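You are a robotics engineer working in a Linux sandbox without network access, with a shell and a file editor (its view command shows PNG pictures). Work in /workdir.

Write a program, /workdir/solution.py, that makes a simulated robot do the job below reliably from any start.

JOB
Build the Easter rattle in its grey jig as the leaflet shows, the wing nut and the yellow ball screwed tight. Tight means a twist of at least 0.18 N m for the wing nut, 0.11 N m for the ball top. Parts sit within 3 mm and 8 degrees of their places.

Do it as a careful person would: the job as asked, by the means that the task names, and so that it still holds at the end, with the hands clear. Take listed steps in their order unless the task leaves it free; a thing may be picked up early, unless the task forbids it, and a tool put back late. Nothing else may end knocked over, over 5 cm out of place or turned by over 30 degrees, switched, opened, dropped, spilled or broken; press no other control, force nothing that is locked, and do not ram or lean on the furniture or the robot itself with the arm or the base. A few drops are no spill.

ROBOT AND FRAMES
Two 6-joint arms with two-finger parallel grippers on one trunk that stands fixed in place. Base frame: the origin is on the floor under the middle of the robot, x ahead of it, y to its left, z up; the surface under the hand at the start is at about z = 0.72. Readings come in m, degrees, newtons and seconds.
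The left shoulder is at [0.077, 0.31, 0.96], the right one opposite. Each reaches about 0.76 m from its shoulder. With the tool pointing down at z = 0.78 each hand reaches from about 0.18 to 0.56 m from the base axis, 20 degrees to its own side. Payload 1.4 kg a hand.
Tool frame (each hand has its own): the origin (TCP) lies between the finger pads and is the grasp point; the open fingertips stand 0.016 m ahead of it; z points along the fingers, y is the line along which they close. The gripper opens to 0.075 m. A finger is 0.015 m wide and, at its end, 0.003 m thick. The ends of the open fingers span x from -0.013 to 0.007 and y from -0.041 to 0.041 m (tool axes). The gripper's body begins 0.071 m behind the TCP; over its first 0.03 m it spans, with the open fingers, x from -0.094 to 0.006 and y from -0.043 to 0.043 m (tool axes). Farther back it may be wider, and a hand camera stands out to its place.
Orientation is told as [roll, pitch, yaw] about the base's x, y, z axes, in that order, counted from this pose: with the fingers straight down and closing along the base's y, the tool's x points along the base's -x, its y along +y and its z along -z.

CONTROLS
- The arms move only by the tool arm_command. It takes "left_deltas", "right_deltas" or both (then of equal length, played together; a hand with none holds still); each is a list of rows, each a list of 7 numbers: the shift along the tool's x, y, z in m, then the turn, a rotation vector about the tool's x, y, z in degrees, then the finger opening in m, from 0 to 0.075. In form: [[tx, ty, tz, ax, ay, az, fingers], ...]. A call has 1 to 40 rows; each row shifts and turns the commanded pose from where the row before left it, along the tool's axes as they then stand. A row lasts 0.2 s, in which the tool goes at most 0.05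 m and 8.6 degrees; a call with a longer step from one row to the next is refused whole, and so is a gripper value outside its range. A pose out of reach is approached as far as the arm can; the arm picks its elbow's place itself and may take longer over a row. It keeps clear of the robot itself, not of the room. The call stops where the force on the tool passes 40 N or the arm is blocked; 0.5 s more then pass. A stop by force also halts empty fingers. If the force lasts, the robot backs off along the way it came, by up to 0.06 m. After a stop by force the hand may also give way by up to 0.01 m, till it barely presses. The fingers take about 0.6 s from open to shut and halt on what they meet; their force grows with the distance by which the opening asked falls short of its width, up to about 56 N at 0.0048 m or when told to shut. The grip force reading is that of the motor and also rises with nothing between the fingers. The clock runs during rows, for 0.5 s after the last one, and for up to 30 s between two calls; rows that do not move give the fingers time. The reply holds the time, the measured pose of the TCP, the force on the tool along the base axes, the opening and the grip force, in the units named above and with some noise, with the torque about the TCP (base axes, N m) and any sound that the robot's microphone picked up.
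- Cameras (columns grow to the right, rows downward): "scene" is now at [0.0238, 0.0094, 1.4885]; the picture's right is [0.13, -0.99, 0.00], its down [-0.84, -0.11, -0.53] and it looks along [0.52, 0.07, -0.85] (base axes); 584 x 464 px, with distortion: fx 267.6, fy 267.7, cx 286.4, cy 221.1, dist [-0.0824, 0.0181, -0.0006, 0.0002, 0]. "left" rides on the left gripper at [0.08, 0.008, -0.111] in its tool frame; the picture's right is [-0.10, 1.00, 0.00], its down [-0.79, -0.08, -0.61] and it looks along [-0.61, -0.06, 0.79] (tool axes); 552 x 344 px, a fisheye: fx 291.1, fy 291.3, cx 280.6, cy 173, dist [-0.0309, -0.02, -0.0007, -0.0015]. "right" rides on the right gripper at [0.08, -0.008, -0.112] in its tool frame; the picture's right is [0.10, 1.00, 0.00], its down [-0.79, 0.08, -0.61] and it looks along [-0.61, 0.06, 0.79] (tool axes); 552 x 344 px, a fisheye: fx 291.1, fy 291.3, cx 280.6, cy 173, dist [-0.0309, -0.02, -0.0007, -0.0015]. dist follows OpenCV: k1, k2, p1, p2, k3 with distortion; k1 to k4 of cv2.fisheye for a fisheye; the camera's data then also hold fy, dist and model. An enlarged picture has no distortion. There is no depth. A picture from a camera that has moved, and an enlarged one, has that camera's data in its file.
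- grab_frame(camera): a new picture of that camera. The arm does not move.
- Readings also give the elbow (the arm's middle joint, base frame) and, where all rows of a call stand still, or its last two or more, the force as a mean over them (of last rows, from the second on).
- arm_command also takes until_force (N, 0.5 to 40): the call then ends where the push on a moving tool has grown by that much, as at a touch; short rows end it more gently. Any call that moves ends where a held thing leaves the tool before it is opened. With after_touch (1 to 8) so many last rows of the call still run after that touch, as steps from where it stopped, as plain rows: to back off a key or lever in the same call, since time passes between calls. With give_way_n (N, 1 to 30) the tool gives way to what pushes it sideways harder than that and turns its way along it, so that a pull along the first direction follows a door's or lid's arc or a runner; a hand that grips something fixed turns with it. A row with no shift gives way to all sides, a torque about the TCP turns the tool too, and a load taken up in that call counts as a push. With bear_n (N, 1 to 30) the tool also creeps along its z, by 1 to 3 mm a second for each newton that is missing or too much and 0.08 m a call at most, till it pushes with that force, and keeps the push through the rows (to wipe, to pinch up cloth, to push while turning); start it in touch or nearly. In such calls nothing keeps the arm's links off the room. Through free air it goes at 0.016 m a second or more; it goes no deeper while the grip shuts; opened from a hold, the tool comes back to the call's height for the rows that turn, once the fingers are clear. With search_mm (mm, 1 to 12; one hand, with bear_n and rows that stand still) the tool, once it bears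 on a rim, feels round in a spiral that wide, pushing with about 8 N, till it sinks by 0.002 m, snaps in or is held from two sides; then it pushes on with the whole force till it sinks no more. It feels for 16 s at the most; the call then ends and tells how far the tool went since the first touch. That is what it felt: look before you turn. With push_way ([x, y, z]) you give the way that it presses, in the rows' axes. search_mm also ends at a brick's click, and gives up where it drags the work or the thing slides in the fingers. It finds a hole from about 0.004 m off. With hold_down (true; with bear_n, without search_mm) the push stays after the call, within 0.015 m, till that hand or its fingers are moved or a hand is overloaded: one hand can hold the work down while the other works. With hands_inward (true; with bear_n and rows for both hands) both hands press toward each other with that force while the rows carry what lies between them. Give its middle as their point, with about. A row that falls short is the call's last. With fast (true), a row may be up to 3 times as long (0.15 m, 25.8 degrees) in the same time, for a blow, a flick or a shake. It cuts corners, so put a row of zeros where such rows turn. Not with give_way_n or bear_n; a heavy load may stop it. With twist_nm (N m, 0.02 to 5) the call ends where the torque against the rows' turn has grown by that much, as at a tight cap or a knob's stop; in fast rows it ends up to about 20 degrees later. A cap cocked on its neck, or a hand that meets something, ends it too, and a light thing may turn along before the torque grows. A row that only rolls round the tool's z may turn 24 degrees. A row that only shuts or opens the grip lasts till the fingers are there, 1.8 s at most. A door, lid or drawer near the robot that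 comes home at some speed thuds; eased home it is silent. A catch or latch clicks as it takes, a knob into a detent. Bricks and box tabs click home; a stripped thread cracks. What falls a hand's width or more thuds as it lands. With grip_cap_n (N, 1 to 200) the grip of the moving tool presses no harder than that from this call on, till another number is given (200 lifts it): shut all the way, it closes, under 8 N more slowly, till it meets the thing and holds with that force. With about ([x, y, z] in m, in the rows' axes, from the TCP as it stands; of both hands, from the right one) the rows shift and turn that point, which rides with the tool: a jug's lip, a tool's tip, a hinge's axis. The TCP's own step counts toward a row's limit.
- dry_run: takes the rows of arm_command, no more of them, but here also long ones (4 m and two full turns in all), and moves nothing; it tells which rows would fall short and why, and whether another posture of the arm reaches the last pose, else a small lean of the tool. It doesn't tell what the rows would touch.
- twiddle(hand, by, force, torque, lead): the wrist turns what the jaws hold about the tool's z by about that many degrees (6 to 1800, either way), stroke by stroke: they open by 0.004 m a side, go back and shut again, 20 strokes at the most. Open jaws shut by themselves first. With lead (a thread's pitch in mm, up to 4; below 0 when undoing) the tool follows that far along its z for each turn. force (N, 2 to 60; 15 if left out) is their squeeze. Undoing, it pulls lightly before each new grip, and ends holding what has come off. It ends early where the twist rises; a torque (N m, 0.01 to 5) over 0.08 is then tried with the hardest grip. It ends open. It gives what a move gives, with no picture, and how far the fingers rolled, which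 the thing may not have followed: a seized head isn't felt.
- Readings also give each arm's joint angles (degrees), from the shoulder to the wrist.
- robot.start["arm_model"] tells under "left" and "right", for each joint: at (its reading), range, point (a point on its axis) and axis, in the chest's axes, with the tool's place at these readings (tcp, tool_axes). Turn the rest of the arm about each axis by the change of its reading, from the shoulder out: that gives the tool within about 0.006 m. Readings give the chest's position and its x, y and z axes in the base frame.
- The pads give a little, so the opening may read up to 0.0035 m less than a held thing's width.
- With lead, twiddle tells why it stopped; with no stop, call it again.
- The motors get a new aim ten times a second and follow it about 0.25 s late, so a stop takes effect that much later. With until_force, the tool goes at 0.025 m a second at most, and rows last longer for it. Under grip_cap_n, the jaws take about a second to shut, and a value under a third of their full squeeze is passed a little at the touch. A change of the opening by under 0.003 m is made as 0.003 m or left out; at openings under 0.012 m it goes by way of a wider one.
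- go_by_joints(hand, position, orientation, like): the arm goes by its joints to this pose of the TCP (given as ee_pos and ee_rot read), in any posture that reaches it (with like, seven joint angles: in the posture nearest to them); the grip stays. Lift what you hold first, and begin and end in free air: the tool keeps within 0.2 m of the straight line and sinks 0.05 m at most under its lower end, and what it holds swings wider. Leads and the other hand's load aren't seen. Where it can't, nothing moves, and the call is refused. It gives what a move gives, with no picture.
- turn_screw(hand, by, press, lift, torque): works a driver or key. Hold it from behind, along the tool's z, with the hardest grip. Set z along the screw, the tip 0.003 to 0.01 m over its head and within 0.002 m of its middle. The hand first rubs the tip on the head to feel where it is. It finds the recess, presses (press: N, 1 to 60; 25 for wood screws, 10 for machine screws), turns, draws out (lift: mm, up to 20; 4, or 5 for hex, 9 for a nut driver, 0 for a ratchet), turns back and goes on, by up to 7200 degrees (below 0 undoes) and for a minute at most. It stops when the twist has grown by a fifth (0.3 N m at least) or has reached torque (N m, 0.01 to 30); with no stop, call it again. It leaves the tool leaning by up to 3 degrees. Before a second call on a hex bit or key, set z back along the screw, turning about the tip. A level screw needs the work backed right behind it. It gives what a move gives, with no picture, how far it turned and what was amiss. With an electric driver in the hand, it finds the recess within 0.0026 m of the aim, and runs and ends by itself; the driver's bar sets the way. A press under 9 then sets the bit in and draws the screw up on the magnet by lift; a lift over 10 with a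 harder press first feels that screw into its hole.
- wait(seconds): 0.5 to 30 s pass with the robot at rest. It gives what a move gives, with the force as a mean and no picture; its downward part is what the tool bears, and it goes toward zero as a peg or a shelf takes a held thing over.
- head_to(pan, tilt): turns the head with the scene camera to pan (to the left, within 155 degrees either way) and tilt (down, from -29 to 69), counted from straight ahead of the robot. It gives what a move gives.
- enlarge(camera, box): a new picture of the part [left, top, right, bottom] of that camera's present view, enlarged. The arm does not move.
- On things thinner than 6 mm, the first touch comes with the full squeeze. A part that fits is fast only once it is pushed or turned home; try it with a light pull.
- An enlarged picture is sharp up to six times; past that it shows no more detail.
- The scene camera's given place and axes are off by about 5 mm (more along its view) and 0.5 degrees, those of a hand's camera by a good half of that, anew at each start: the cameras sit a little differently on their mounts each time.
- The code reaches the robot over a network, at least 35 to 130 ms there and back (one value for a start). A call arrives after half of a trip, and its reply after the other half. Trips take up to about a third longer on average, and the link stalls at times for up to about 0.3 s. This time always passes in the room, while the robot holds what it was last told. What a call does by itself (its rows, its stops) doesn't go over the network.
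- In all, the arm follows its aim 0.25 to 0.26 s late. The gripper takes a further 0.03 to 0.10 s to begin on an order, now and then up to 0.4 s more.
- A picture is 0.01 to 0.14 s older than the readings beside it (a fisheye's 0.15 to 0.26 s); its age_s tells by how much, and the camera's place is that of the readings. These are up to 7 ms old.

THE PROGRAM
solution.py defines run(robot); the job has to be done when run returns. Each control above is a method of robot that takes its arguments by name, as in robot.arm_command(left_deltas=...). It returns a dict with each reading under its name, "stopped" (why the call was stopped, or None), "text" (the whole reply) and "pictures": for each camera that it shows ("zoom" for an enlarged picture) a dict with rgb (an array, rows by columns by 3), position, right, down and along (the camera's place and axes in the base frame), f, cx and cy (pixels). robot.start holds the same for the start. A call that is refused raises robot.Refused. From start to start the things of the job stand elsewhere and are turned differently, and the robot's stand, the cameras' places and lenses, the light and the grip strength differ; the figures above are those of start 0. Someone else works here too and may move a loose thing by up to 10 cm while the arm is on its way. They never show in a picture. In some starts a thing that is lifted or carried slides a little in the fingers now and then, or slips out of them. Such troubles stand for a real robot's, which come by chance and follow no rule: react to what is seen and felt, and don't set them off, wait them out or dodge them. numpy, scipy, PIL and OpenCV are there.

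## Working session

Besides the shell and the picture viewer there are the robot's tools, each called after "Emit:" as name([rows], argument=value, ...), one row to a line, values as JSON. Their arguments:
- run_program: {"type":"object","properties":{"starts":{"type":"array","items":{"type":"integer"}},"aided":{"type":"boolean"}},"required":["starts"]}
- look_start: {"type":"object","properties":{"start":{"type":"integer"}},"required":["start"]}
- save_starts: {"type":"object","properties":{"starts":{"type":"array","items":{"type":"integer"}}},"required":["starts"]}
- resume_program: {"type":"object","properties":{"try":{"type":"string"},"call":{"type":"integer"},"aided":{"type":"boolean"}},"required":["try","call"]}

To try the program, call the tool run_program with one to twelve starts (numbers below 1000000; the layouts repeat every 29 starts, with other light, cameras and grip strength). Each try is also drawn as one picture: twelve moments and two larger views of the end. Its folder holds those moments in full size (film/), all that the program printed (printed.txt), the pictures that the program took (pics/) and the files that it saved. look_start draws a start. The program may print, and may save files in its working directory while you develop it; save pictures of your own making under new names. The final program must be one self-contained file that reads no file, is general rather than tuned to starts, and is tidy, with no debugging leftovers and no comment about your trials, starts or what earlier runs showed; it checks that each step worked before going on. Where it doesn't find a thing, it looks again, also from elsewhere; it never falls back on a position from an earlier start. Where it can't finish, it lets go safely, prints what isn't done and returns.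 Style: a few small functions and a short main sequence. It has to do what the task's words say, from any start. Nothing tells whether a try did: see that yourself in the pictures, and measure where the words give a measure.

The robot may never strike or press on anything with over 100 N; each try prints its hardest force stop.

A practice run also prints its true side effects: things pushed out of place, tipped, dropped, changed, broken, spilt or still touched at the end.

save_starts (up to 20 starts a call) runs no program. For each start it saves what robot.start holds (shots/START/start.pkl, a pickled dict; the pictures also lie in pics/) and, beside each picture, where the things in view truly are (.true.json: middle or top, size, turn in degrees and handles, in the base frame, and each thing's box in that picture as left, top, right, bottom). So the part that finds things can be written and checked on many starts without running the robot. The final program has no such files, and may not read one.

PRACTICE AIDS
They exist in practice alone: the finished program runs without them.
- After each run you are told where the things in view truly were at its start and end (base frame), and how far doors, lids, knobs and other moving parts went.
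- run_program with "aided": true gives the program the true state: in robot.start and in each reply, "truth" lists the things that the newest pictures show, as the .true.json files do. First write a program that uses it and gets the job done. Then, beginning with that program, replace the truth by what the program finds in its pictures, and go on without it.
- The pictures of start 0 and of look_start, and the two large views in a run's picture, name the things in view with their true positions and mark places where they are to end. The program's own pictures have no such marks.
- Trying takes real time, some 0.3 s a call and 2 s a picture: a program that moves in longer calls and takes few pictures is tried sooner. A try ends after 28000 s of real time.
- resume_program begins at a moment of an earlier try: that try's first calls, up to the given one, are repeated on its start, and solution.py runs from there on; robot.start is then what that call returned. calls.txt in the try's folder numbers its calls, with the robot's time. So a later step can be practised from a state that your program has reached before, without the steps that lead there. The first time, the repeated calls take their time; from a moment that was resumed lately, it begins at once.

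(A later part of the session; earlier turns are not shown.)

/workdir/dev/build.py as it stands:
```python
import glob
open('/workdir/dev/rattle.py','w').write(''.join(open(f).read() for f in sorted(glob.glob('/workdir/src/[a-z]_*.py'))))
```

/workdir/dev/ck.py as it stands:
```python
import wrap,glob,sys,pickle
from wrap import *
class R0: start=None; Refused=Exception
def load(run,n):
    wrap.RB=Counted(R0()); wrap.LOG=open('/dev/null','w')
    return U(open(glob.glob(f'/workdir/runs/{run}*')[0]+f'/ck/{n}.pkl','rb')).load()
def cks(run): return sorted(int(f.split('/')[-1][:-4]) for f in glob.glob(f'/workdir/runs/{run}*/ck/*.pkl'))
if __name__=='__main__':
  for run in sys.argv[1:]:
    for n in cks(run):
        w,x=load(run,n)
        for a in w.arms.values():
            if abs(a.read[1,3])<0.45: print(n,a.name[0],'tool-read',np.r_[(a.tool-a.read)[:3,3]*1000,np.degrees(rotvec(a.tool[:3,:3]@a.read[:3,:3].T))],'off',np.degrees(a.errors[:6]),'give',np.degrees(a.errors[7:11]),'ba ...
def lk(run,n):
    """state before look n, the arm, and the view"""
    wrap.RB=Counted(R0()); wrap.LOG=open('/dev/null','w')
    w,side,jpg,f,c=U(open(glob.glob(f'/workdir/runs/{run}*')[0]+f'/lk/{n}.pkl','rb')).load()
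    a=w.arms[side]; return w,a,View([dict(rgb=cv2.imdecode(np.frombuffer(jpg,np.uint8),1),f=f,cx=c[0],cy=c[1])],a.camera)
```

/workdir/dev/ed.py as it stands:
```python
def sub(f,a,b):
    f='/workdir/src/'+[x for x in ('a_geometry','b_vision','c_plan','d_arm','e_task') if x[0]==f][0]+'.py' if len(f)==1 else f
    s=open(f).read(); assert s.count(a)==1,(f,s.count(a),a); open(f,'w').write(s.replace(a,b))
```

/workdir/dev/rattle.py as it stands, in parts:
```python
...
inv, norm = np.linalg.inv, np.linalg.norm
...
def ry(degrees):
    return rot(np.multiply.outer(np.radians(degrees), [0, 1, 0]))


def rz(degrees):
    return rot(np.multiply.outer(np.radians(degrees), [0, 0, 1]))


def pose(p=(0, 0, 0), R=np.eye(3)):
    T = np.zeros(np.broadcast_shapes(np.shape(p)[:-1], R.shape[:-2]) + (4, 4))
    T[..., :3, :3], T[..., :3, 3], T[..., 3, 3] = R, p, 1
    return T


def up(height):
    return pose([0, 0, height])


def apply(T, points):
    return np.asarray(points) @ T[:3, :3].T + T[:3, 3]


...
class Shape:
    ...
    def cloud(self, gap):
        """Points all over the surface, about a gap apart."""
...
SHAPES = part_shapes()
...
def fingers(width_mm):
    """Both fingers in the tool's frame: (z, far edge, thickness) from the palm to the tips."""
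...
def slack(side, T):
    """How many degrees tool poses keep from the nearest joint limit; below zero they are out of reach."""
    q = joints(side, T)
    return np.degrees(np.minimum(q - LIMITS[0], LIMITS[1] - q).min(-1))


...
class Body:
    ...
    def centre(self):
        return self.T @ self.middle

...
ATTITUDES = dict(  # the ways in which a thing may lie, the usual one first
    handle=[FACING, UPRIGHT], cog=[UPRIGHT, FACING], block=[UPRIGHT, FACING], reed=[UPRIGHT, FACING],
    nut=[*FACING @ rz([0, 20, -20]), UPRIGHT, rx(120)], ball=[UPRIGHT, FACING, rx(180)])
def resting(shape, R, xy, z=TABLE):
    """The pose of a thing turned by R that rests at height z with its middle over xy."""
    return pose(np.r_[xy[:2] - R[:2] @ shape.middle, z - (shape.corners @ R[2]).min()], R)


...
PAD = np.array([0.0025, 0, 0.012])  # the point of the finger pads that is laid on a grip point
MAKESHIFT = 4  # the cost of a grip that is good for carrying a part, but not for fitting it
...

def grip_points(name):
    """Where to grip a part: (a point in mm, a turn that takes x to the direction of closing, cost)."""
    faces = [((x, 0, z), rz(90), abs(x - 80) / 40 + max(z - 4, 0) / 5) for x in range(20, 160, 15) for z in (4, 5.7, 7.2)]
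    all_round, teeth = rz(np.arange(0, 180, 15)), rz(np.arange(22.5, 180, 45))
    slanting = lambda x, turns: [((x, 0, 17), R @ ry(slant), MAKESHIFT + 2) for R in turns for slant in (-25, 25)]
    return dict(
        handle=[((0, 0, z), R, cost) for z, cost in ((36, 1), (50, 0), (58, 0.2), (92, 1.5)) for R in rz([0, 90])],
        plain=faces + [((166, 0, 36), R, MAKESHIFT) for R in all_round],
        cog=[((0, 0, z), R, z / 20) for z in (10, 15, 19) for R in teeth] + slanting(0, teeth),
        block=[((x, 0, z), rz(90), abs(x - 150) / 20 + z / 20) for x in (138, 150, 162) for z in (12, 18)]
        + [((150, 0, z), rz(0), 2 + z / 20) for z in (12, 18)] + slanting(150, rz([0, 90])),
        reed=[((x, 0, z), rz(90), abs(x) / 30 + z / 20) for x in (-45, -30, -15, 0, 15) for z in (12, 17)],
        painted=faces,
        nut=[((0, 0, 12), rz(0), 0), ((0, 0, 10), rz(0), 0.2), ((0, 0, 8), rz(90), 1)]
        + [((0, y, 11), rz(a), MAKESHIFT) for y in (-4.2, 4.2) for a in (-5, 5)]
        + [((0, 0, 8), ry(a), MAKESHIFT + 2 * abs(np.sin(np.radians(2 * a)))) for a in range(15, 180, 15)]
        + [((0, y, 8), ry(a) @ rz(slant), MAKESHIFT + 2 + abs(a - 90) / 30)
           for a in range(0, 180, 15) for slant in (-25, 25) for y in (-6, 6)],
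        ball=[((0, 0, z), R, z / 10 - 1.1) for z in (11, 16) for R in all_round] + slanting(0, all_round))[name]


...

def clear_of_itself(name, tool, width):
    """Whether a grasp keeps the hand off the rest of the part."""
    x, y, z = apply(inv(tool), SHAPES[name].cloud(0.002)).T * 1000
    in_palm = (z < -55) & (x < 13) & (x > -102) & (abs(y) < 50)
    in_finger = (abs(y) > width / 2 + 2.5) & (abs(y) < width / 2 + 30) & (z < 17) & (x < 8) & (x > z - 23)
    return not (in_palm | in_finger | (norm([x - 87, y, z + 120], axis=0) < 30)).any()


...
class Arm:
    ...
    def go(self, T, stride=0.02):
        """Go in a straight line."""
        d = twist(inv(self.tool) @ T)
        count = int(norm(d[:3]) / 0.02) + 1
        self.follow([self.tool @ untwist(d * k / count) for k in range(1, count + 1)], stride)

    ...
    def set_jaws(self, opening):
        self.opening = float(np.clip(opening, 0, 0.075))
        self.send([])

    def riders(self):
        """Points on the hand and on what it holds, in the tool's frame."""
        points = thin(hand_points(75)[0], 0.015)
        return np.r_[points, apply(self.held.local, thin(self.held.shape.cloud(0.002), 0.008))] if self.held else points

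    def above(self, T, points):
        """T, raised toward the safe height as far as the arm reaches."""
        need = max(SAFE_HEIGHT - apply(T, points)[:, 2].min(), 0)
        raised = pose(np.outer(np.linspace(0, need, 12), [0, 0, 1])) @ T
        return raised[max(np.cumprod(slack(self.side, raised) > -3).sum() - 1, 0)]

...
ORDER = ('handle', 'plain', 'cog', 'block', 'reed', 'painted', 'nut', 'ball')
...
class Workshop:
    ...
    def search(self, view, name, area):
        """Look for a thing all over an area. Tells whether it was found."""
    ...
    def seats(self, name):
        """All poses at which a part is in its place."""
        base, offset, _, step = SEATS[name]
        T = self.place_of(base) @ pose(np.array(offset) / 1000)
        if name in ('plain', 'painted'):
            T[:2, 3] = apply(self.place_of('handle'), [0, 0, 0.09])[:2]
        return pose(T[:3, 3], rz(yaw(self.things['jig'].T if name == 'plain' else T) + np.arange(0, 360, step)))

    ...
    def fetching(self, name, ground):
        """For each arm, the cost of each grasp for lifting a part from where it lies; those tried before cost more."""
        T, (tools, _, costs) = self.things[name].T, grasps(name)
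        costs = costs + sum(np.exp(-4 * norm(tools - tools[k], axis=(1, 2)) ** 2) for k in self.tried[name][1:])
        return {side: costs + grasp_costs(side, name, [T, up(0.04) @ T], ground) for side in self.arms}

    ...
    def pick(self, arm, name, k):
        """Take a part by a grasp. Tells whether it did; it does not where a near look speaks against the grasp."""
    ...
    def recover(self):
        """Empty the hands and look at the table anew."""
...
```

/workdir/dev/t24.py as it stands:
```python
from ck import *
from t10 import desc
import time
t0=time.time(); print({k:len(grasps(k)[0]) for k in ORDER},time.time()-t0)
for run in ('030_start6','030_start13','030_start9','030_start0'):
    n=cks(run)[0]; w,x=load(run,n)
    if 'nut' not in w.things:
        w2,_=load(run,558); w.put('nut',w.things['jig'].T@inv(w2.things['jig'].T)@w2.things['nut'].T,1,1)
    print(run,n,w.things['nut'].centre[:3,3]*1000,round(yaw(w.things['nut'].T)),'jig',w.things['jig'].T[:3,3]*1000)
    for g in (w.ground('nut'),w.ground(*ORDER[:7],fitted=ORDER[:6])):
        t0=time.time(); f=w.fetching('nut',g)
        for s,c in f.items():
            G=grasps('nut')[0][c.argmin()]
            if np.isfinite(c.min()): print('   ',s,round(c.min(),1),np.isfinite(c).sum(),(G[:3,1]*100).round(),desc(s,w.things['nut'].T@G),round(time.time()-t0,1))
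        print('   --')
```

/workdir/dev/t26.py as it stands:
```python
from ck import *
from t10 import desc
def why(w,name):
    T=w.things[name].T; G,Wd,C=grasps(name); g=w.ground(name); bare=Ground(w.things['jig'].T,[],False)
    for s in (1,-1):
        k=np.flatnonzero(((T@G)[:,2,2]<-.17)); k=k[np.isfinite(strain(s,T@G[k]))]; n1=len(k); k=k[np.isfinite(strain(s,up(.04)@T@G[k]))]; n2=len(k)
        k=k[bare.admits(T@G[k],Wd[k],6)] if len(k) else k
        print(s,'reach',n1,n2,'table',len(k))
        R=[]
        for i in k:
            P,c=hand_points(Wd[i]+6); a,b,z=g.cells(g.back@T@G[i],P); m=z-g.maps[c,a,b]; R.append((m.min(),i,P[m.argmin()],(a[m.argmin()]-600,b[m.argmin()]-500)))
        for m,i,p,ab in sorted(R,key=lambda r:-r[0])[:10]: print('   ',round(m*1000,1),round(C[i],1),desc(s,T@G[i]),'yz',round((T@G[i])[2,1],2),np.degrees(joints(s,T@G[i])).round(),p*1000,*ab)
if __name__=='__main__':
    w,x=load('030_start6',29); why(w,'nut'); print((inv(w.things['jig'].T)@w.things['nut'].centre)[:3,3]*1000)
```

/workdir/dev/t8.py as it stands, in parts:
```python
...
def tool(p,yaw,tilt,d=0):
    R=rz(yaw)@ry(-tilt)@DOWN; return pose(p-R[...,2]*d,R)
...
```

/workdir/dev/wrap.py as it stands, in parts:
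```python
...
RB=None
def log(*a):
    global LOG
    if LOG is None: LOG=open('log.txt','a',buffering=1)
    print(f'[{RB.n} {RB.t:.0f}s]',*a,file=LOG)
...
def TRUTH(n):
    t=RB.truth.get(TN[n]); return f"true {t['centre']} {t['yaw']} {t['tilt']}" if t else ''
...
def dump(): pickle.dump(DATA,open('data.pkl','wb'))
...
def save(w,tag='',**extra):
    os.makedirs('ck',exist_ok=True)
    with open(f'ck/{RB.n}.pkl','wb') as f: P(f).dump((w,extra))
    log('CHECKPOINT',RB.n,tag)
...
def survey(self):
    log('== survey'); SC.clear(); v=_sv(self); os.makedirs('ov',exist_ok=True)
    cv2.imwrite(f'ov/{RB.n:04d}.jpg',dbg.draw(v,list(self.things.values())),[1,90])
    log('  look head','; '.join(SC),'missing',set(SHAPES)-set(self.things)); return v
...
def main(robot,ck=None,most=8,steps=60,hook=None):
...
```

```bash
cd /workdir/dev; export PYTHONPATH=.:$PYTHONPATH; cat > /tmp/e1.py <<'EOF'
from ed import sub
import re
s=open('/workdir/src/c_plan.py').read()
a=s.index('def grip_points(name):'); b=s.index('def clear_of_itself')
s=s[:a]+'''def sure_grips(name):
    """Where to grip a part for fitting it: (a point in mm, the direction of closing in degrees, cost)."""
    faces = [((x, 0, z), 90, abs(x - 80) / 40 + max(z - 4, 0) / 5) for x in range(20, 160, 15) for z in (4, 5.7, 7.2)]
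    return dict(
        handle=[((0, 0, z), a, cost) for z, cost in ((36, 1), (50, 0), (58, 0.2), (92, 1.5)) for a in (0, 90)],
        plain=faces + [((166, 0, 36), a, MAKESHIFT) for a in range(0, 180, 15)],
        cog=[((0, 0, z), a, z / 20) for z in (10, 15, 19) for a in np.arange(22.5, 180, 45)],
        block=[((x, 0, z), 90, abs(x - 150) / 20 + z / 20) for x in (138, 150, 162) for z in (12, 18)]
        + [((150, 0, z), 0, 2 + z / 20) for z in (12, 18)],
        reed=[((x, 0, z), 90, abs(x) / 30 + z / 20) for x in (-45, -30, -15, 0, 15) for z in (12, 17)],
        painted=faces,
        nut=[((0, 0, 12), 0, 0), ((0, 0, 10), 0, 0.2), ((0, 0, 8), 90, 1)],
        ball=[((0, 0, z), a, z / 10 - 1.1) for z in (11, 16) for a in range(0, 180, 15)])[name]


def jaws_round(name, frame, pitches, radius):
    """Tool poses that close on a part along a frame's x axis, and the part's width (mm) within a radius of that axis."""
    near = apply(inv(frame), SHAPES[name].cloud(0.001))
    span = near[norm(near[:, 1:], axis=1) < radius, 0]
    R = np.concatenate([frame[:3, :3] @ rz(-90) @ ry(pitches) @ flip for flip in rz([0, 180])])
    return pose(apply(frame, [(span.min() + span.max()) / 2, 0, 0]) - R @ PAD, R), round(np.ptp(span) * 1000)


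def all_grips(name):
    """Sets of (tool poses, width, cost): the sure grips, and makeshift ones from all sides however the part lies."""
    for point, direction, cost in sure_grips(name):
        yield *jaws_round(name, pose(np.divide(point, 1000), rz(direction)), np.arange(0, 360, 5), 0.005), cost
    shape = SHAPES[name]
    for attitude, direction, slant in itertools.product(ATTITUDES.get(name, []), range(0, 180, 15), (-25, 0, 25)):
        lying = resting(shape, attitude, np.zeros(2), 0)
        frame = pose([0, 0, max(apply(lying, shape.corners)[:, 2].max() - 0.009, 0)], rz(direction) @ ry(slant))
        tools, width = jaws_round(name, inv(lying) @ frame, np.arange(130, 235, 5), 0.011)
        if width < 64:
            tools = lying @ tools
            tools[:, 2, 3] = np.maximum(tools[:, 2, 3], 0.0012 - (tools[:, 2, :3] @ fingers(width + 12).corners.T).min(1))
            yield inv(lying) @ tools, width, MAKESHIFT + 2 * abs(np.sin(np.radians(2 * direction))) + abs(slant) / 12


@functools.lru_cache(None)
def grasps(name):
    """All tool poses in a part's frame that grip it, with their widths in mm and their costs."""
    clear = [(T, width, cost) for tools, width, cost in all_grips(name) for T in tools if clear_of_itself(name, T, width)]
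    return [np.array(column) for column in zip(*clear)]


'''+s[b:]
open('/workdir/src/c_plan.py','w').write(s)
EOF
python /tmp/e1.py; python build.py; time python t24.py; python -c "
from rattle import *
for n in ORDER:
    G,W,C=grasps(n); print(n,[(int(w),int((W[C>=4]==w).sum())) for w in np.unique(W[C>=4])])
"
```

```text
{'handle': 3202, 'plain': 3686, 'cog': 4752, 'block': 2447, 'reed': 2385, 'painted': 3036, 'nut': 5264, 'ball': 7985} 4.329456329345703
030_start6 29 [626.54   3.05 727.39] -78 jig [510.13 124.19 720.  ]
    1 8.8 8 [-88. -13. -45.] lean 40 xz -0.6 sl 20 0.3
    -1 6.8 2 [-14.  40. -91.] lean 28 xz 0.0 sl 16 0.3
   --
    1 14.3 4 [-36. -32.  88.] lean 26 xz 0.2 sl 6 0.0
   --
030_start13 29 [ 524.95 -355.21  727.5 ] 103 jig [ 592.35 -213.82  720.  ]
    -1 5.1 23 [24. -9. 97.] lean 4 xz -0.1 sl 32 0.1
   --
    -1 5.7 8 [  0.  -0. 100.] lean 5 xz 0.0 sl 37 0.0
   --
030_start9 29 [633.33  47.01 727.53] -128 jig [513.35  78.64 720.  ]
    1 1.3 80 [-100.   -0.    0.] lean 42 xz -0.7 sl 33 0.1
    -1 10.3 3 [-36. -32.  88.] lean 49 xz -0.7 sl 12 0.1
   --
    1 1.3 23 [-100.   -0.    0.] lean 42 xz -0.7 sl 33 0.0
   --
030_start0 30 [570.21 179.94 727.5 ] -140 jig [512.14 125.46 720.  ]
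    1 4.0 206 [  0.  -0. 100.] lean 13 xz -0.2 sl 25 0.1
   --
    1 6.2 89 [-14. -40.  91.] lean 26 xz -0.0 sl 38 0.0
   --
handle [(9, 504), (16, 168), (17, 336), (18, 504), (22, 42), (27, 142), (32, 156), (33, 42), (37, 134), (44, 84), (45, 58), (61, 80)]
plain [(6, 879)]
cog [(24, 42), (30, 84), (33, 84), (36, 168), (40, 84), (41, 168), (42, 210), (44, 420), (47, 504), (48, 420), (49, 168), (50, 672)]
block [(26, 42), (32, 40), (34, 84), (39, 134), (40, 42), (42, 20), (47, 241), (53, 152), (57, 84), (59, 84), (60, 84), (62, 144), (63, 144)]
reed [(3, 42), (9, 40), (12, 84), (15, 108), (16, 24), (21, 92), (23, 20), (24, 42), (26, 12), (28, 64), (30, 152), (35, 98), (40, 76), (43, 76), (44, 4), (48, 92), (52, 28), (53, 36), (55, 72)]
painted []
nut [(15, 126), (16, 168), (17, 20), (18, 294), (19, 102), (20, 61), (21, 270), (22, 152), (23, 542), (24, 93), (25, 244), (26, 610), (27, 80), (28, 252), (29, 230), (30, 286), (31, 248), (32, 500), (33, 554)]
ball [(28, 42), (30, 1134), (32, 584), (33, 2517), (34, 252)]
real	0m6.391s
user	0m7.673s
sys	0m0.219s
```

```bash
cd /workdir/dev; export PYTHONPATH=.:$PYTHONPATH; cat > /tmp/e2.py <<'EOF'
from ed import sub
sub('c','''    for attitude, direction, slant in itertools.product(ATTITUDES.get(name, []), range(0, 180, 15), (-25, 0, 25)):
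''','''    ways = (range(0, 180, 15), (-25, 0, 25)) if shape.size < 0.1 else ((0, 90), (0,))
    for attitude, direction, slant in itertools.product(ATTITUDES.get(name, []), *ways):
''')
sub('e','''                now, then = (min(map(np.min, self.fetching(name, ground).values()))
                             for ground in (self.ground(name), self.ground(*ORDER[:k + 1], fitted=ORDER[:k])))
                if then > now + 2 and then > 4:
''','''                now, then = (np.concatenate(list(self.fetching(name, ground).values()))
                             for ground in (self.ground(name), self.ground(*ORDER[:k + 1], fitted=ORDER[:k])))
                if then.min() > MAKESHIFT and np.exp(-then).sum() < np.exp(-now).sum() / 3:
''')
EOF
python /tmp/e2.py; python build.py; time python t10.py
```

```text
layout 1 [0.51 0.23]
   plain   left   [166.  -0.  36.] 6 | pick lean 23 xz -0.3 sl 33 | put lean 40 xz -0.6 sl 26 [-0.12 -0.09]  1.1s
   reed    left   [-45.  -0.  17.] 3 | pick lean 40 xz -0.6 sl 17 | put lean 40 xz -0.6 sl 27 SEAT  0.6s
   nut     left   [ 0.  0. 12.] 33 | pick lean 24 xz 0.4 sl 23 | put lean 35 xz -0.6 sl 25 [-0.11 -0.11]  0.7s
   nut     left   [ 0.  0. 12.] 33 | pick lean 5 xz 0.1 sl 38 | put lean 25 xz -0.4 sl 28 SEAT  0.4s
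layout 2 [0.52 0.08]
   reed    right  [ 0.  0. 17.] 3 | pick lean 35 xz -0.6 sl 13 | put lean 35 xz -0.6 sl 25 SEAT  0.5s
   nut     left   [ 0.  0. 12.] 33 | pick lean 28 xz -0.5 sl 12 | put lean 35 xz 0.6 sl 30 [-0.31 -0.11]  0.6s
   nut     left   [ 0.  0. 12.] 33 | pick lean 5 xz -0.1 sl 44 | put lean 35 xz -0.6 sl 22 SEAT  0.3s
layout 3 [0.58 0.17]
   plain   left   [95. -0.  7.] 40 | pick lean 32 xz -0.3 sl 23 | put lean 25 xz -0.4 sl 45 [-0.02 -0.13]  1.1s
   reed    right  [ 0.  0. 17.] 3 | pick lean 15 xz -0.3 sl 40 | put lean 15 xz -0.3 sl 48 [ 0.16 -0.19]  0.8s
   reed    left   [ 0.  0. 12.] 3 | pick lean 50 xz -0.8 sl 39 | put lean 50 xz -0.8 sl 17 SEAT  0.6s
   painted left   [80. -0.  6.] 40 | pick lean 5 xz -0.1 sl 33 | put lean 5 xz -0.1 sl 16 [ 0.02 -0.16]  0.6s
   nut     left   [ 0.  0. 12.] 33 | pick lean 37 xz -0.6 sl 31 | put lean 25 xz 0.4 sl 33 [-0.15 -0.09]  0.8s
   nut     left   [ 0.  0. 12.] 33 | pick lean 5 xz -0.1 sl 26 | put lean 35 xz -0.6 sl 26 SEAT  0.4s
layout 4 [0.52 0.12]
   block   left   [150.   0.  12.] 60 | pick lean 35 xz -0.6 sl 24 | put lean 35 xz -0.6 sl 17 [ 0.27 -0.  ]  0.9s
   reed    right  [ 0.  0. 17.] 3 | pick lean 40 xz -0.6 sl 18 | put lean 40 xz -0.6 sl 27 SEAT  0.7s
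   painted left   [80. -0.  6.] 40 | pick lean 5 xz 0.1 sl 30 | put lean 5 xz 0.1 sl 18 [-0.17 -0.16]  0.7s
   nut     left   [ 0.  0. 12.] 33 | pick lean 37 xz -0.6 sl 39 | put lean 25 xz 0.4 sl 31 [-0.1  -0.14]  0.8s
   nut     left   [ 0.  0. 12.] 33 | pick lean 0 xz -0.0 sl 42 | put lean 30 xz -0.5 sl 26 SEAT  0.5s
layout 5 [0.52 0.23]
   plain   left   [166.   0.  36.] 6 | pick lean 19 xz -0.3 sl 31 | put lean 25 xz -0.4 sl 24 [ 0.02 -0.13]  1.0s
   reed    right  [ 0.  0. 17.] 3 | pick lean 15 xz -0.3 sl 48 | put lean 15 xz -0.3 sl 52 [ 0.31 -0.16]  0.8s
   reed    left   [ 0.  0. 12.] 3 | pick lean 20 xz -0.3 sl 50 | put lean 20 xz -0.3 sl 24 SEAT  0.6s
   nut     left   [ 0.  0. 10.] 33 | pick lean 19 xz 0.3 sl 46 | put lean 45 xz -0.7 sl 34 [-0.18 -0.13]  0.6s
   nut     left   [ 0.  0. 12.] 33 | pick lean 5 xz 0.1 sl 44 | put lean 25 xz -0.4 sl 28 SEAT  0.4s
layout 6 [0.51 0.12]
   nut     right  [-13.  38.   7.] 21 | pick lean 41 xz 0.4 sl 11 | put lean 46 xz 0.3 sl 26 [ 0.27 -0.15] EARLY 1.0s
   block   left   [150.  -0.  12.] 40 | pick lean 20 xz -0.3 sl 51 | put lean 20 xz -0.3 sl 58 [0.06 0.02]  0.9s
   reed    right  [ 0.  0. 17.] 3 | pick lean 35 xz -0.6 sl 10 | put lean 35 xz -0.6 sl 19 SEAT  0.5s
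   nut     right  [ 0.  0. 12.] 33 | pick lean 5 xz -0.1 sl 53 | put lean 25 xz -0.4 sl 28 SEAT  0.5s
layout 7 [0.51 0.13]
   reed    left   [-15.   0.  17.] 3 | pick lean 35 xz -0.6 sl 23 | put lean 35 xz -0.6 sl 35 SEAT  0.5s
   nut     left   [ 0.  0. 12.] 33 | pick lean 19 xz 0.3 sl 32 | put lean 40 xz -0.6 sl 21 [-0.08 -0.12]  0.7s
   nut     left   [ 0.  0. 12.] 33 | pick lean 0 xz -0.0 sl 42 | put lean 30 xz -0.5 sl 29 SEAT  0.4s
layout 8 [0.56 0.23]
   ball    left   [-0. -0. 11.] 30 | pick lean 35 xz -0.6 sl 17 | put lean 35 xz -0.6 sl 50 [ 0.16 -0.13] EARLY 1.9s
   reed    left   [-15.   0.  17.] 3 | pick lean 50 xz -0.8 sl 16 | put lean 50 xz -0.8 sl 19 SEAT  0.7s
   nut     left   [ 0.  0. 12.] 33 | pick lean 34 xz -0.6 sl 44 | put lean 25 xz 0.4 sl 33 [-0.   -0.12]  0.8s
   nut     left   [ 0.  0. 12.] 33 | pick lean 0 xz -0.0 sl 36 | put lean 30 xz -0.5 sl 25 SEAT  0.5s
layout 9 [0.51 0.08]
   plain   left   [80.  0.  6.] 40 | pick lean 0 xz -0.0 sl 15 | put lean 0 xz -0.0 sl 53 [-0.29 -0.15]  1.1s
   block   right  [150.  -0.  12.] 40 | pick lean 15 xz -0.3 sl 40 | put lean 15 xz -0.3 sl 20 [0.24 0.02]  0.9s
   reed    right  [ 0.  0. 17.] 3 | pick lean 30 xz -0.5 sl 12 | put lean 30 xz -0.5 sl 23 SEAT  0.5s
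   nut     left   [ 0.  0. 12.] 33 | pick lean 41 xz -0.7 sl 30 | put lean 20 xz 0.3 sl 34 [ 0.   -0.14]  0.8s
   nut     left   [ 0.  0. 12.] 33 | pick lean 5 xz -0.1 sl 31 | put lean 35 xz -0.6 sl 26 SEAT  0.4s
layout 10 [0.52 0.06]
   plain   left   [166.   0.  36.] 6 | pick lean 13 xz -0.2 sl 30 | put lean 30 xz -0.5 sl 34 [-0.24 -0.16]  1.0s
   reed    right  [-45.  -0.  17.] 3 | pick lean 35 xz -0.6 sl 40 | put lean 35 xz -0.6 sl 19 SEAT  0.6s
   nut     left   [ 0.  0. 12.] 33 | pick lean 36 xz -0.6 sl 44 | put lean 35 xz 0.6 sl 31 [-0.01 -0.15]  0.6s
   nut     right  [ 0.  0. 12.] 33 | pick lean 10 xz -0.2 sl 34 | put lean 30 xz -0.5 sl 51 SEAT  0.5s
layout 12 [0.51 0.12]
   plain   left   [166.   0.  36.] 6 | pick lean 25 xz -0.4 sl 29 | put lean 30 xz -0.5 sl 44 [-0.14 -0.06]  1.1s
   block   left   [150.  -0.  12.] 40 | pick lean 15 xz -0.3 sl 22 | put lean 15 xz -0.3 sl 56 [-0.04 -0.16]  0.9s
   reed    right  [ 0.  0. 17.] 3 | pick lean 35 xz -0.6 sl 35 | put lean 35 xz -0.6 sl 20 SEAT  0.5s
   painted left   [80. -0.  6.] 40 | pick lean 5 xz -0.1 sl 40 | put lean 5 xz -0.1 sl 21 [-0.15 -0.15]  0.6s
   nut     left   [ 0.  0. 12.] 33 | pick lean 22 xz 0.4 sl 39 | put lean 35 xz -0.6 sl 34 [-0.16 -0.13]  0.7s
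   nut     left   [ 0.  0. 12.] 33 | pick lean 0 xz 0.0 sl 50 | put lean 30 xz -0.5 sl 27 SEAT  0.4s
layout 13 [ 0.59 -0.21]
   nut     right  [ 0. -1. 10.] 23 | pick lean 0 xz 0.0 sl 26 | put lean 0 xz 0.0 sl 49 [0.35 0.04] EARLY 1.2s
   plain   right  [35.  0.  7.] 40 | pick lean 38 xz -0.6 sl 15 | put lean 45 xz -0.7 sl 5 [0.32 0.07]  1.0s
   reed    right  [ 0.  0. 17.] 3 | pick lean 15 xz -0.3 sl 30 | put lean 15 xz -0.3 sl 31 SEAT  0.6s
   nut     right  [ 0.  0. 12.] 33 | pick lean 35 xz -0.6 sl 36 | put lean 25 xz 0.4 sl 26 [0.36 0.05]  0.6s
   nut     right  [ 0.  0. 12.] 33 | pick lean 25 xz -0.4 sl 45 | put lean 5 xz 0.1 sl 19 SEAT  0.6s
real	1m50.846s
user	1m46.077s
sys	0m6.225s
```

```bash
cd /workdir/dev; export PYTHONPATH=.:$PYTHONPATH; cat > /tmp/e3.py <<'EOF'
from ed import sub
sub('c','''def clear_of_itself(name, tool, width):
    """Whether a grasp keeps the hand off the rest of the part."""
    x, y, z = apply(inv(tool), SHAPES[name].cloud(0.002)).T * 1000
    in_palm = (z < -55) & (x < 13) & (x > -102) & (abs(y) < 50)
    in_finger = (abs(y) > width / 2 + 2.5) & (abs(y) < width / 2 + 30) & (z < 17) & (x < 8) & (x > z - 23)
    return not (in_palm | in_finger | (norm([x - 87, y, z + 120], axis=0) < 30)).any()
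''','''def holds(name, tool, width):
    """Whether a grasp lays both pads on a part and keeps the hand off the rest of it."""
    x, y, z = apply(inv(tool), SHAPES[name].cloud(0.002)).T * 1000
    in_palm = (z < -55) & (x < 13) & (x > -102) & (abs(y) < 50) | (norm([x - 87, y, z + 120], axis=0) < 30)
    in_finger = (abs(y) > width / 2 + 2.5) & (abs(y) < width / 2 + 30) & (z < 17) & (x < 8) & (x > z - 23)
    between = y[(z < 15) & (x < 7) & (x > z - 21)]
    return not (in_palm | in_finger).any() and len(between) > 0 and np.ptp(between) > width - 8
''')
sub('c','clear_of_itself(name, T, width)','holds(name, T, width)')
EOF
python /tmp/e3.py; python build.py; time python t24.py
```

```text
{'handle': 1077, 'plain': 3686, 'cog': 3247, 'block': 2026, 'reed': 1301, 'painted': 3036, 'nut': 2971, 'ball': 7531} 4.496588706970215
030_start6 29 [626.54   3.05 727.39] -78 jig [510.13 124.19 720.  ]
    -1 6.8 1 [-14.  40. -91.] lean 28 xz 0.0 sl 16 0.3
   --
   --
030_start13 29 [ 524.95 -355.21  727.5 ] 103 jig [ 592.35 -213.82  720.  ]
    -1 5.1 5 [24. -9. 97.] lean 4 xz -0.1 sl 32 0.1
   --
    -1 5.7 1 [  0.  -0. 100.] lean 5 xz 0.0 sl 37 0.0
   --
030_start9 29 [633.33  47.01 727.53] -128 jig [513.35  78.64 720.  ]
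    1 1.3 27 [-100.   -0.    0.] lean 42 xz -0.7 sl 33 0.1
    -1 11.1 1 [ 45. -42.  78.] lean 42 xz -0.5 sl 12 0.1
   --
    1 1.3 12 [-100.   -0.    0.] lean 42 xz -0.7 sl 33 0.0
   --
030_start0 30 [570.21 179.94 727.5 ] -140 jig [512.14 125.46 720.  ]
    1 4.0 27 [  0.  -0. 100.] lean 13 xz -0.2 sl 25 0.0
   --
    1 6.2 16 [-14. -40.  91.] lean 26 xz -0.0 sl 38 0.0
   --
real	0m6.340s
user	0m7.642s
sys	0m0.196s
```

```bash
cd /workdir/dev; export PYTHONPATH=.:$PYTHONPATH; cat > /tmp/e3.py <<'EOF'
from ed import sub
sub('c','np.ptp(between) > width - 8','np.ptp(between) > width / 2')
EOF
python /tmp/e3.py; python build.py; time python t24.py; python t26.py
```

```text
{'handle': 1077, 'plain': 3686, 'cog': 4548, 'block': 2383, 'reed': 1301, 'painted': 3036, 'nut': 3441, 'ball': 7697} 4.3129565715789795
030_start6 29 [626.54   3.05 727.39] -78 jig [510.13 124.19 720.  ]
    -1 6.8 1 [-14.  40. -91.] lean 28 xz 0.0 sl 16 0.3
   --
   --
030_start13 29 [ 524.95 -355.21  727.5 ] 103 jig [ 592.35 -213.82  720.  ]
    -1 5.1 7 [24. -9. 97.] lean 4 xz -0.1 sl 32 0.1
   --
    -1 5.7 1 [  0.  -0. 100.] lean 5 xz 0.0 sl 37 0.0
   --
030_start9 29 [633.33  47.01 727.53] -128 jig [513.35  78.64 720.  ]
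    1 1.3 34 [-100.   -0.    0.] lean 42 xz -0.7 sl 33 0.1
    -1 11.1 1 [ 45. -42.  78.] lean 42 xz -0.5 sl 12 0.1
   --
    1 1.3 12 [-100.   -0.    0.] lean 42 xz -0.7 sl 33 0.0
   --
030_start0 30 [570.21 179.94 727.5 ] -140 jig [512.14 125.46 720.  ]
    1 4.0 51 [  0.  -0. 100.] lean 13 xz -0.2 sl 25 0.0
   --
    1 6.2 31 [-14. -40.  91.] lean 26 xz -0.0 sl 38 0.0
   --
1 reach 234 232 table 23
    -6.3 7.8 lean 42 xz -0.5 sl 24 yz 0.49 [ 23.  73.  51.  25.  60. -86.] [-83.36 -35.91 -51.49] 130 26
    -9.3 6.1 lean 56 xz -0.7 sl 44 yz 0.5 [ 24.  66.  77. -14.  64. -56.] [-71.35 -45.   -61.  ] 131 27
    -15.2 6.1 lean 41 xz -0.4 sl 34 yz 0.5 [ 30.  69.  61.   9.  85. -55.] [-45.23 -45.   -72.42] 137 31
    -15.6 6.1 lean 38 xz -0.4 sl 27 yz 0.5 [ 31.  72.  54.  16.  90. -54.] [-45.23 -45.   -72.42] 146 33
    -16.6 6.1 lean 52 xz -0.6 sl 44 yz 0.5 [ 25.  66.  74.  -9.  69. -56.] [-58.96 -45.   -61.  ] 130 31
    -16.7 6.1 lean 45 xz -0.5 sl 40 yz 0.5 [ 28.  67.  67.   3.  80. -56.] [-58.96 -45.   -61.  ] 146 34
    -18.6 7.8 lean 39 xz -0.4 sl 25 yz 0.49 [ 25.  72.  52.  25.  66. -85.] [-71.99 -39.06 -47.93] 132 29
    -22.0 7.8 lean 36 xz -0.3 sl 25 yz 0.49 [ 27.  72.  52.  25.  71. -84.] [-71.99 -39.06 -47.93] 139 29
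    -22.2 6.1 lean 36 xz -0.3 sl 18 yz 0.5 [ 32.  76.  45.  24.  95. -53.] [-26.58 -45.   -72.42] 136 35
    -22.8 6.1 lean 48 xz -0.6 sl 44 yz 0.5 [ 27.  66.  71.  -3.  75. -56.] [-47.32 -45.   -61.  ] 129 34
-1 reach 286 284 table 46
    2.5 6.1 lean 28 xz 0.0 sl 16 yz 0.48 [24. 77. 43. 33. 89. 93.] [ -0.53 -16.9   16.  ] 125 105
    -12.4 6.1 lean 28 xz -0.0 sl 3 yz -0.48 [ 33.  82.  30.  39.  94. -79.] [-15.38  45.   -84.88] 136 31
    -12.9 6.1 lean 28 xz -0.0 sl 16 yz 0.48 [26. 76. 43. 33. 95. 94.] [  7.   -45.   -84.62] 140 33
    -14.4 6.1 lean 29 xz -0.1 sl 15 yz 0.48 [ 27.  76.  42.  34. 101.  95.] [  7.   -45.   -84.62] 132 30
    -14.5 6.1 lean 28 xz 0.0 sl 1 yz 0.48 [ 27.  72.  51.  29.  99. 111.] [-26.58 -45.   -84.88] 160 33
    -14.7 6.1 lean 33 xz -0.2 sl 4 yz 0.5 [ 31.  79.  36.  41. 114. 108.] [-15.38 -45.   -84.88] 131 29
    -14.8 6.1 lean 31 xz -0.2 sl 13 yz 0.48 [ 29.  77.  40.  36. 106.  97.] [ -0.46 -45.   -84.88] 132 30
    -15.4 6.1 lean 36 xz -0.3 sl 24 yz -0.5 [ 29.  73.  51.  22.  79. -75.] [-15.38  45.   -84.88] 154 35
    -15.6 6.1 lean 38 xz -0.4 sl 27 yz -0.5 [ 27.  71.  54.  20.  74. -76.] [-45.23  45.   -72.42] 131 30
    -16.3 6.1 lean 31 xz 0.2 sl 3 yz 0.48 [ 23.  71.  57.  21.  88. 109.] [ -0.46 -45.   -84.88] 150 34
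[121.03 116.53   7.39]
real	0m6.215s
user	0m7.476s
sys	0m0.268s
```

```bash
cd /workdir/dev; export PYTHONPATH=.:$PYTHONPATH; cat > /tmp/e3.py <<'EOF'
from ed import sub
sub('c','''        frame = pose([0, 0, max(apply(lying, shape.corners)[:, 2].max() - 0.009, 0)], rz(direction) @ ry(slant))
''','''        top = apply(lying, shape.corners)[:, 2].max()
        frame = pose([0, 0, max(top - 0.009, 0)], rz(direction) @ ry(slant))
''')
sub('c','''            tools[:, 2, 3] = np.maximum(tools[:, 2, 3], 0.0012 - (tools[:, 2, :3] @ fingers(width + 12).corners.T).min(1))
''','''            lowest = (tools[:, 2, :3] @ fingers(width + 6).corners.T).min(1)
            tools[:, 2, 3] = np.maximum(tools[:, 2, 3], min(0.4 * top, 0.003) - lowest)
''')
EOF
python /tmp/e3.py; python build.py; time python t24.py; python t26.py | head -12
```

```text
{'handle': 1077, 'plain': 3686, 'cog': 4528, 'block': 2386, 'reed': 1301, 'painted': 3036, 'nut': 3304, 'ball': 7680} 4.451125144958496
030_start6 29 [626.54   3.05 727.39] -78 jig [510.13 124.19 720.  ]
    1 6.9 3 [-87.   0. -50.] lean 39 xz -0.6 sl 16 0.3
    -1 6.9 5 [-87.  -0.  50.] lean 39 xz -0.6 sl 17 0.3
   --
    1 7.8 2 [  -0.    0. -100.] lean 50 xz -0.8 sl 11 0.0
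    -1 8.3 4 [-50.  -0.  87.] lean 48 xz -0.7 sl 17 0.0
   --
030_start13 29 [ 524.95 -355.21  727.5 ] 103 jig [ 592.35 -213.82  720.  ]
    -1 5.1 20 [26. -0. 97.] lean 5 xz 0.0 sl 35 0.1
   --
    -1 5.1 7 [26. -0. 97.] lean 5 xz 0.0 sl 35 0.0
   --
030_start9 29 [633.33  47.01 727.53] -128 jig [513.35  78.64 720.  ]
    1 1.3 29 [-100.   -0.    0.] lean 42 xz -0.7 sl 33 0.0
    -1 8.8 4 [-50.  -0.  87.] lean 51 xz -0.8 sl 24 0.0
   --
    1 1.3 14 [-100.   -0.    0.] lean 42 xz -0.7 sl 33 0.0
   --
030_start0 30 [570.21 179.94 727.5 ] -140 jig [512.14 125.46 720.  ]
    1 4.0 96 [  0.  -0. 100.] lean 13 xz -0.2 sl 25 0.0
   --
    1 5.7 23 [-50.  -0.  87.] lean 15 xz -0.3 sl 29 0.0
   --
1 reach 228 226 table 46
    1.0 5.7 lean 39 xz -0.6 sl 16 yz 0.04 [30. 76. 43. 22. 99.  7.] [  6.8 -21.9  16. ] 143 108
    0.8 4.0 lean 50 xz -0.8 sl 11 yz 0.09 [ 20.  80.  38.  26.  52. -48.] [  6.8 -14.9  16. ] 124 102
    0.5 4.0 lean 50 xz -0.8 sl 11 yz 0.09 [ 20.  80.  38.  26.  52. -48.] [  6.8 -14.9  16. ] 123 102
    -4.1 5.7 lean 38 xz -0.6 sl 12 yz 0.08 [ 27.  78.  39.  26.  80. -20.] [  93.32  -20.   -107.66] 29 1
    -5.8 7.8 lean 42 xz -0.5 sl 24 yz 0.49 [ 23.  73.  51.  25.  60. -86.] [-83.36 -35.91 -51.49] 130 26
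    -12.6 6.0 lean 39 xz -0.6 sl 18 yz 0.06 [28. 76. 45. 21. 90. -6.] [  7.   -45.   -84.62] 129 34
    -13.8 5.0 lean 41 xz -0.7 sl 15 yz 0.08 [ 24.  77.  42.  25.  68. -34.] [  93.32  -20.   -107.66] 0 29
    -14.6 6.1 lean 41 xz -0.4 sl 34 yz 0.5 [ 30.  69.  61.   9.  85. -55.] [-45.23 -45.   -72.42] 137 31
    -16.1 6.1 lean 52 xz -0.6 sl 44 yz 0.5 [ 25.  66.  74.  -9.  69. -56.] [-58.96 -45.   -61.  ] 130 31
    -16.8 5.7 lean 43 xz -0.7 sl 26 yz 0.08 [ 26.  72.  53.  13.  78. -20.] [  93.32  -20.   -107.66] 26 0
-1 reach 265 264 table 56
real	0m6.269s
user	0m7.573s
sys	0m0.188s
```

```bash
cd /workdir/runs; for d in 030_start* 028_start*; do python - "$d" <<'EOF'
import sys,re
d=sys.argv[1]
L=open(d+'/log.txt').read().split('\n')
prev=None; last=''
for i,l in enumerate(L):
    if '==' in l and 'TROUBLE' not in l: last=l; li=i
    m=re.search(r'\]\s+([lr]) (\d+) at (\[.*?\]).* w([\d.]+) g(\d+)',l)
    if m:
        w=float(m[4]); g=int(m[5])
        if prev and prev[0]==m[1] and prev[1]>2 and prev[2]>15 and w<1.0 and int(m[2])>0: print(d,last,'| +',i-li,'|',l[:14],'n',m[2],'from',prev[3],'to',m[3],prev[1],w, l[l.index(' g'):][:150])
        prev=(m[1],w,g,m[3])
EOF
done; grep -h -i -E "stopped|leaves|left the" 030_start*/log.txt 028_start*/log.txt | cut -c1-220 | head -20
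```

```text
030_start4 [324 342s] == thread_on right  | + 2 | [326 350s]     n 32 from [360.9  -3.5 908.8] to [419.  -20.1 929. ] 38.8 0.0  g45 stopped in row 19 (right hand): the held thing left the tool; the commanded pose is now the measured one  
030_start6 [258 278s] == pick right block 402 | + 15 | [273 308s]     n 2 from [379.6 -80.4 742.7] to [378.  -82.1 775.3] 38.7 0.0  g42 stopped in row 8 (right hand): the held thing left the tool; the commanded pose is now the measured one  
030_start9 [129 144s] == set_down left  | + 1 | [130 145s]     n 5 from [549.7 397.6 778.7] to [548.6 396.7 846.2] 39.0 0.0  g28 stopped in row 4 (left hand): the held thing left the tool; the commanded pose is now the measured one  
028_start10 [969 1023s] == set_down right  | + 3 | [972 1027s]    n 8 from [ 485.3 -107.3  871.5] to [ 311.8 -152.6  841.9] 31.9 0.0  g40 stopped in row 4 (right hand): the held thing left the tool; the commanded pose is now the measured one  
028_start11 [551 608s] == thread_on left  | + 1 | [552 610s]     n 7 from [390.8 484.3 776.4] to [390.4 483.8 854.2] 39.2 0.0  g40 stopped in row 5 (left hand): the held thing left the tool; the commanded pose is now the measured one  
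028_start4 [495 482s] == pick left painted 1382 | + 15 | [510 509s]     n 2 from [456.8 416.  750.8] to [454.6 416.1 778. ] 38.8 0.0  g45 stopped in row 7 (left hand): the held thing left the tool; the commanded pose is now the measured one  
[685 856s]    r 0 at [ 389.9 -124.9  739.4] lead [0. 0. 0. 0. 0. 0.] F [ 0.3 -1.2  0.7] M [2. 2. 1.] w44.2 g0 stopped in row 1 (right hand): the force on the tool passed its limit at 40 N (the readings are from after the
[685 856s] == TROUBLE the right arm was stopped: stopped in row 1 (right hand): the force on the tool passed its limit at 40 N (the readings are from after the stop); the commanded pose is now the measured one
[326 350s]    r 32 at [419.  -20.1 929. ] lead [0. 0. 0. 0. 0. 0.] F [-0.9 -1.3  0. ] M [-3. -3. -3.] w0.0 g45 stopped in row 19 (right hand): the held thing left the tool; the commanded pose is now the measured one  
[326 350s] == TROUBLE the right arm was stopped: stopped in row 19 (right hand): the held thing left the tool; the commanded pose is now the measured one
[273 308s]    r 2 at [378.  -82.1 775.3] lead [0. 0. 0. 0. 0. 0.] F [ 0.9  0.5 -0.2] M [0. 0. 3.] w0.0 g42 stopped in row 8 (right hand): the held thing left the tool; the commanded pose is now the measured one  
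[273 308s] == TROUBLE the right arm was stopped: stopped in row 8 (right hand): the held thing left the tool; the commanded pose is now the measured one
[130 145s]    l 5 at [548.6 396.7 846.2] lead [0. 0. 0. 0. 0. 0.] F [ 0.2  0.9 -2. ] M [ 4. -4.  1.] w0.0 g28 stopped in row 4 (left hand): the held thing left the tool; the commanded pose is now the measured one  
[130 145s] == TROUBLE the left arm was stopped: stopped in row 4 (left hand): the held thing left the tool; the commanded pose is now the measured one
[972 1027s]    r 8 at [ 311.8 -152.6  841.9] lead [0. 0. 0. 0. 0. 0.] F [ 7.2  1.1 -1.2] M [-7.  7.  8.] w0.0 g40 stopped in row 4 (right hand): the held thing left the tool; the commanded pose is now the measured one  
[972 1027s] == TROUBLE the right arm was stopped: stopped in row 4 (right hand): the held thing left the tool; the commanded pose is now the measured one
[552 610s]    l 7 at [390.4 483.8 854.2] lead [0. 0. 0. 0. 0. 0.] F [-1.1 -0.5 -2.1] M [ 4. -3.  3.] w0.0 g40 stopped in row 5 (left hand): the held thing left the tool; the commanded pose is now the measured one  
[552 610s] == TROUBLE the left arm was stopped: stopped in row 5 (left hand): the held thing left the tool; the commanded pose is now the measured one
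[510 509s]    l 2 at [454.6 416.1 778. ] lead [0. 0. 0. 0. 0. 0.] F [-0.1 -0.1  0.4] M [2. 4. 0.] w0.0 g45 stopped in row 7 (left hand): the held thing left the tool; the commanded pose is now the measured one  
[510 509s] == TROUBLE the left arm was stopped: stopped in row 7 (left hand): the held thing left the tool; the commanded pose is now the measured one
```

```bash
cd /workdir/dev; export PYTHONPATH=.:$PYTHONPATH; cat > /tmp/e4.py <<'EOF'
from ed import sub
sub('e','np.exp(-now).sum() / 3','np.exp(-now).sum() / 2')
EOF
python /tmp/e4.py; python build.py
cat > drops.py <<'EOF'
"""drop every part once, survey after each"""
import wrap
from wrap import *
def hook(w,x):
    g=np.random.default_rng(int(abs(wrap.RB.start['left_ee_pos'][0])*1e6))
    w.survey()
    for name in g.permutation(ORDER):
        name=str(name)
        try:
            if name not in w.things: continue
            f=w.fetching(name,w.ground(name)); s=min(f,key=lambda s:f[s].min())
            if not np.isfinite(f[s].min()): continue
            arm=w.arms[s]
            if not w.pick(arm,name,(f[s]+1.5*g.random(len(f[s]))).argmin()): continue
            h=g.uniform(0,0.16)
            T=arm.above(arm.tool,arm.riders())
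            if h<0.11: arm.go(up(min(h,T[2,3]-arm.tool[2,3]))@arm.tool)
            else:
                T2=pose(g.uniform(0,.8)*(w.seats(name)[0]@pose(SHAPES[name].middle)-w.things[name].centre)[:3,3]*[1,1,0])@T
                arm.go(T)
                if slack(s,T2)>3: arm.go(T2)
            log('DROP',name,w.things[name].centre[:3,3]*1000)
            arm.set_jaws(arm.width+0.004); arm.set_jaws(0.075); arm.held=None; del w.things[name]
            arm.go(arm.above(arm.tool,arm.riders()))
            w.survey(); log('RESULT',name,name in w.things,w.things[name].centre[:3,3]*1000 if name in w.things else '',np.round(w.things[name].T[2,:3]*100) if name in w.things else '',TRUTH(name))
            pickle.dump(wrap.RB.truth,open(f'lk/{wrap.RB.n}.truth','wb')); save(w,'dropped')
        except (Trouble,wrap.RB.Refused) as e:
            log('TROUBLE',e)
            try: w.recover()
            except Trouble: pass
EOF
cat > /workdir/solution.py <<'EOF'
import sys
sys.path.insert(0,'/workdir/dev')
from drops import *
def run(robot): main(robot, steps=0, hook=hook)
EOF
python -c "import drops"
```

```text
(no output)
```

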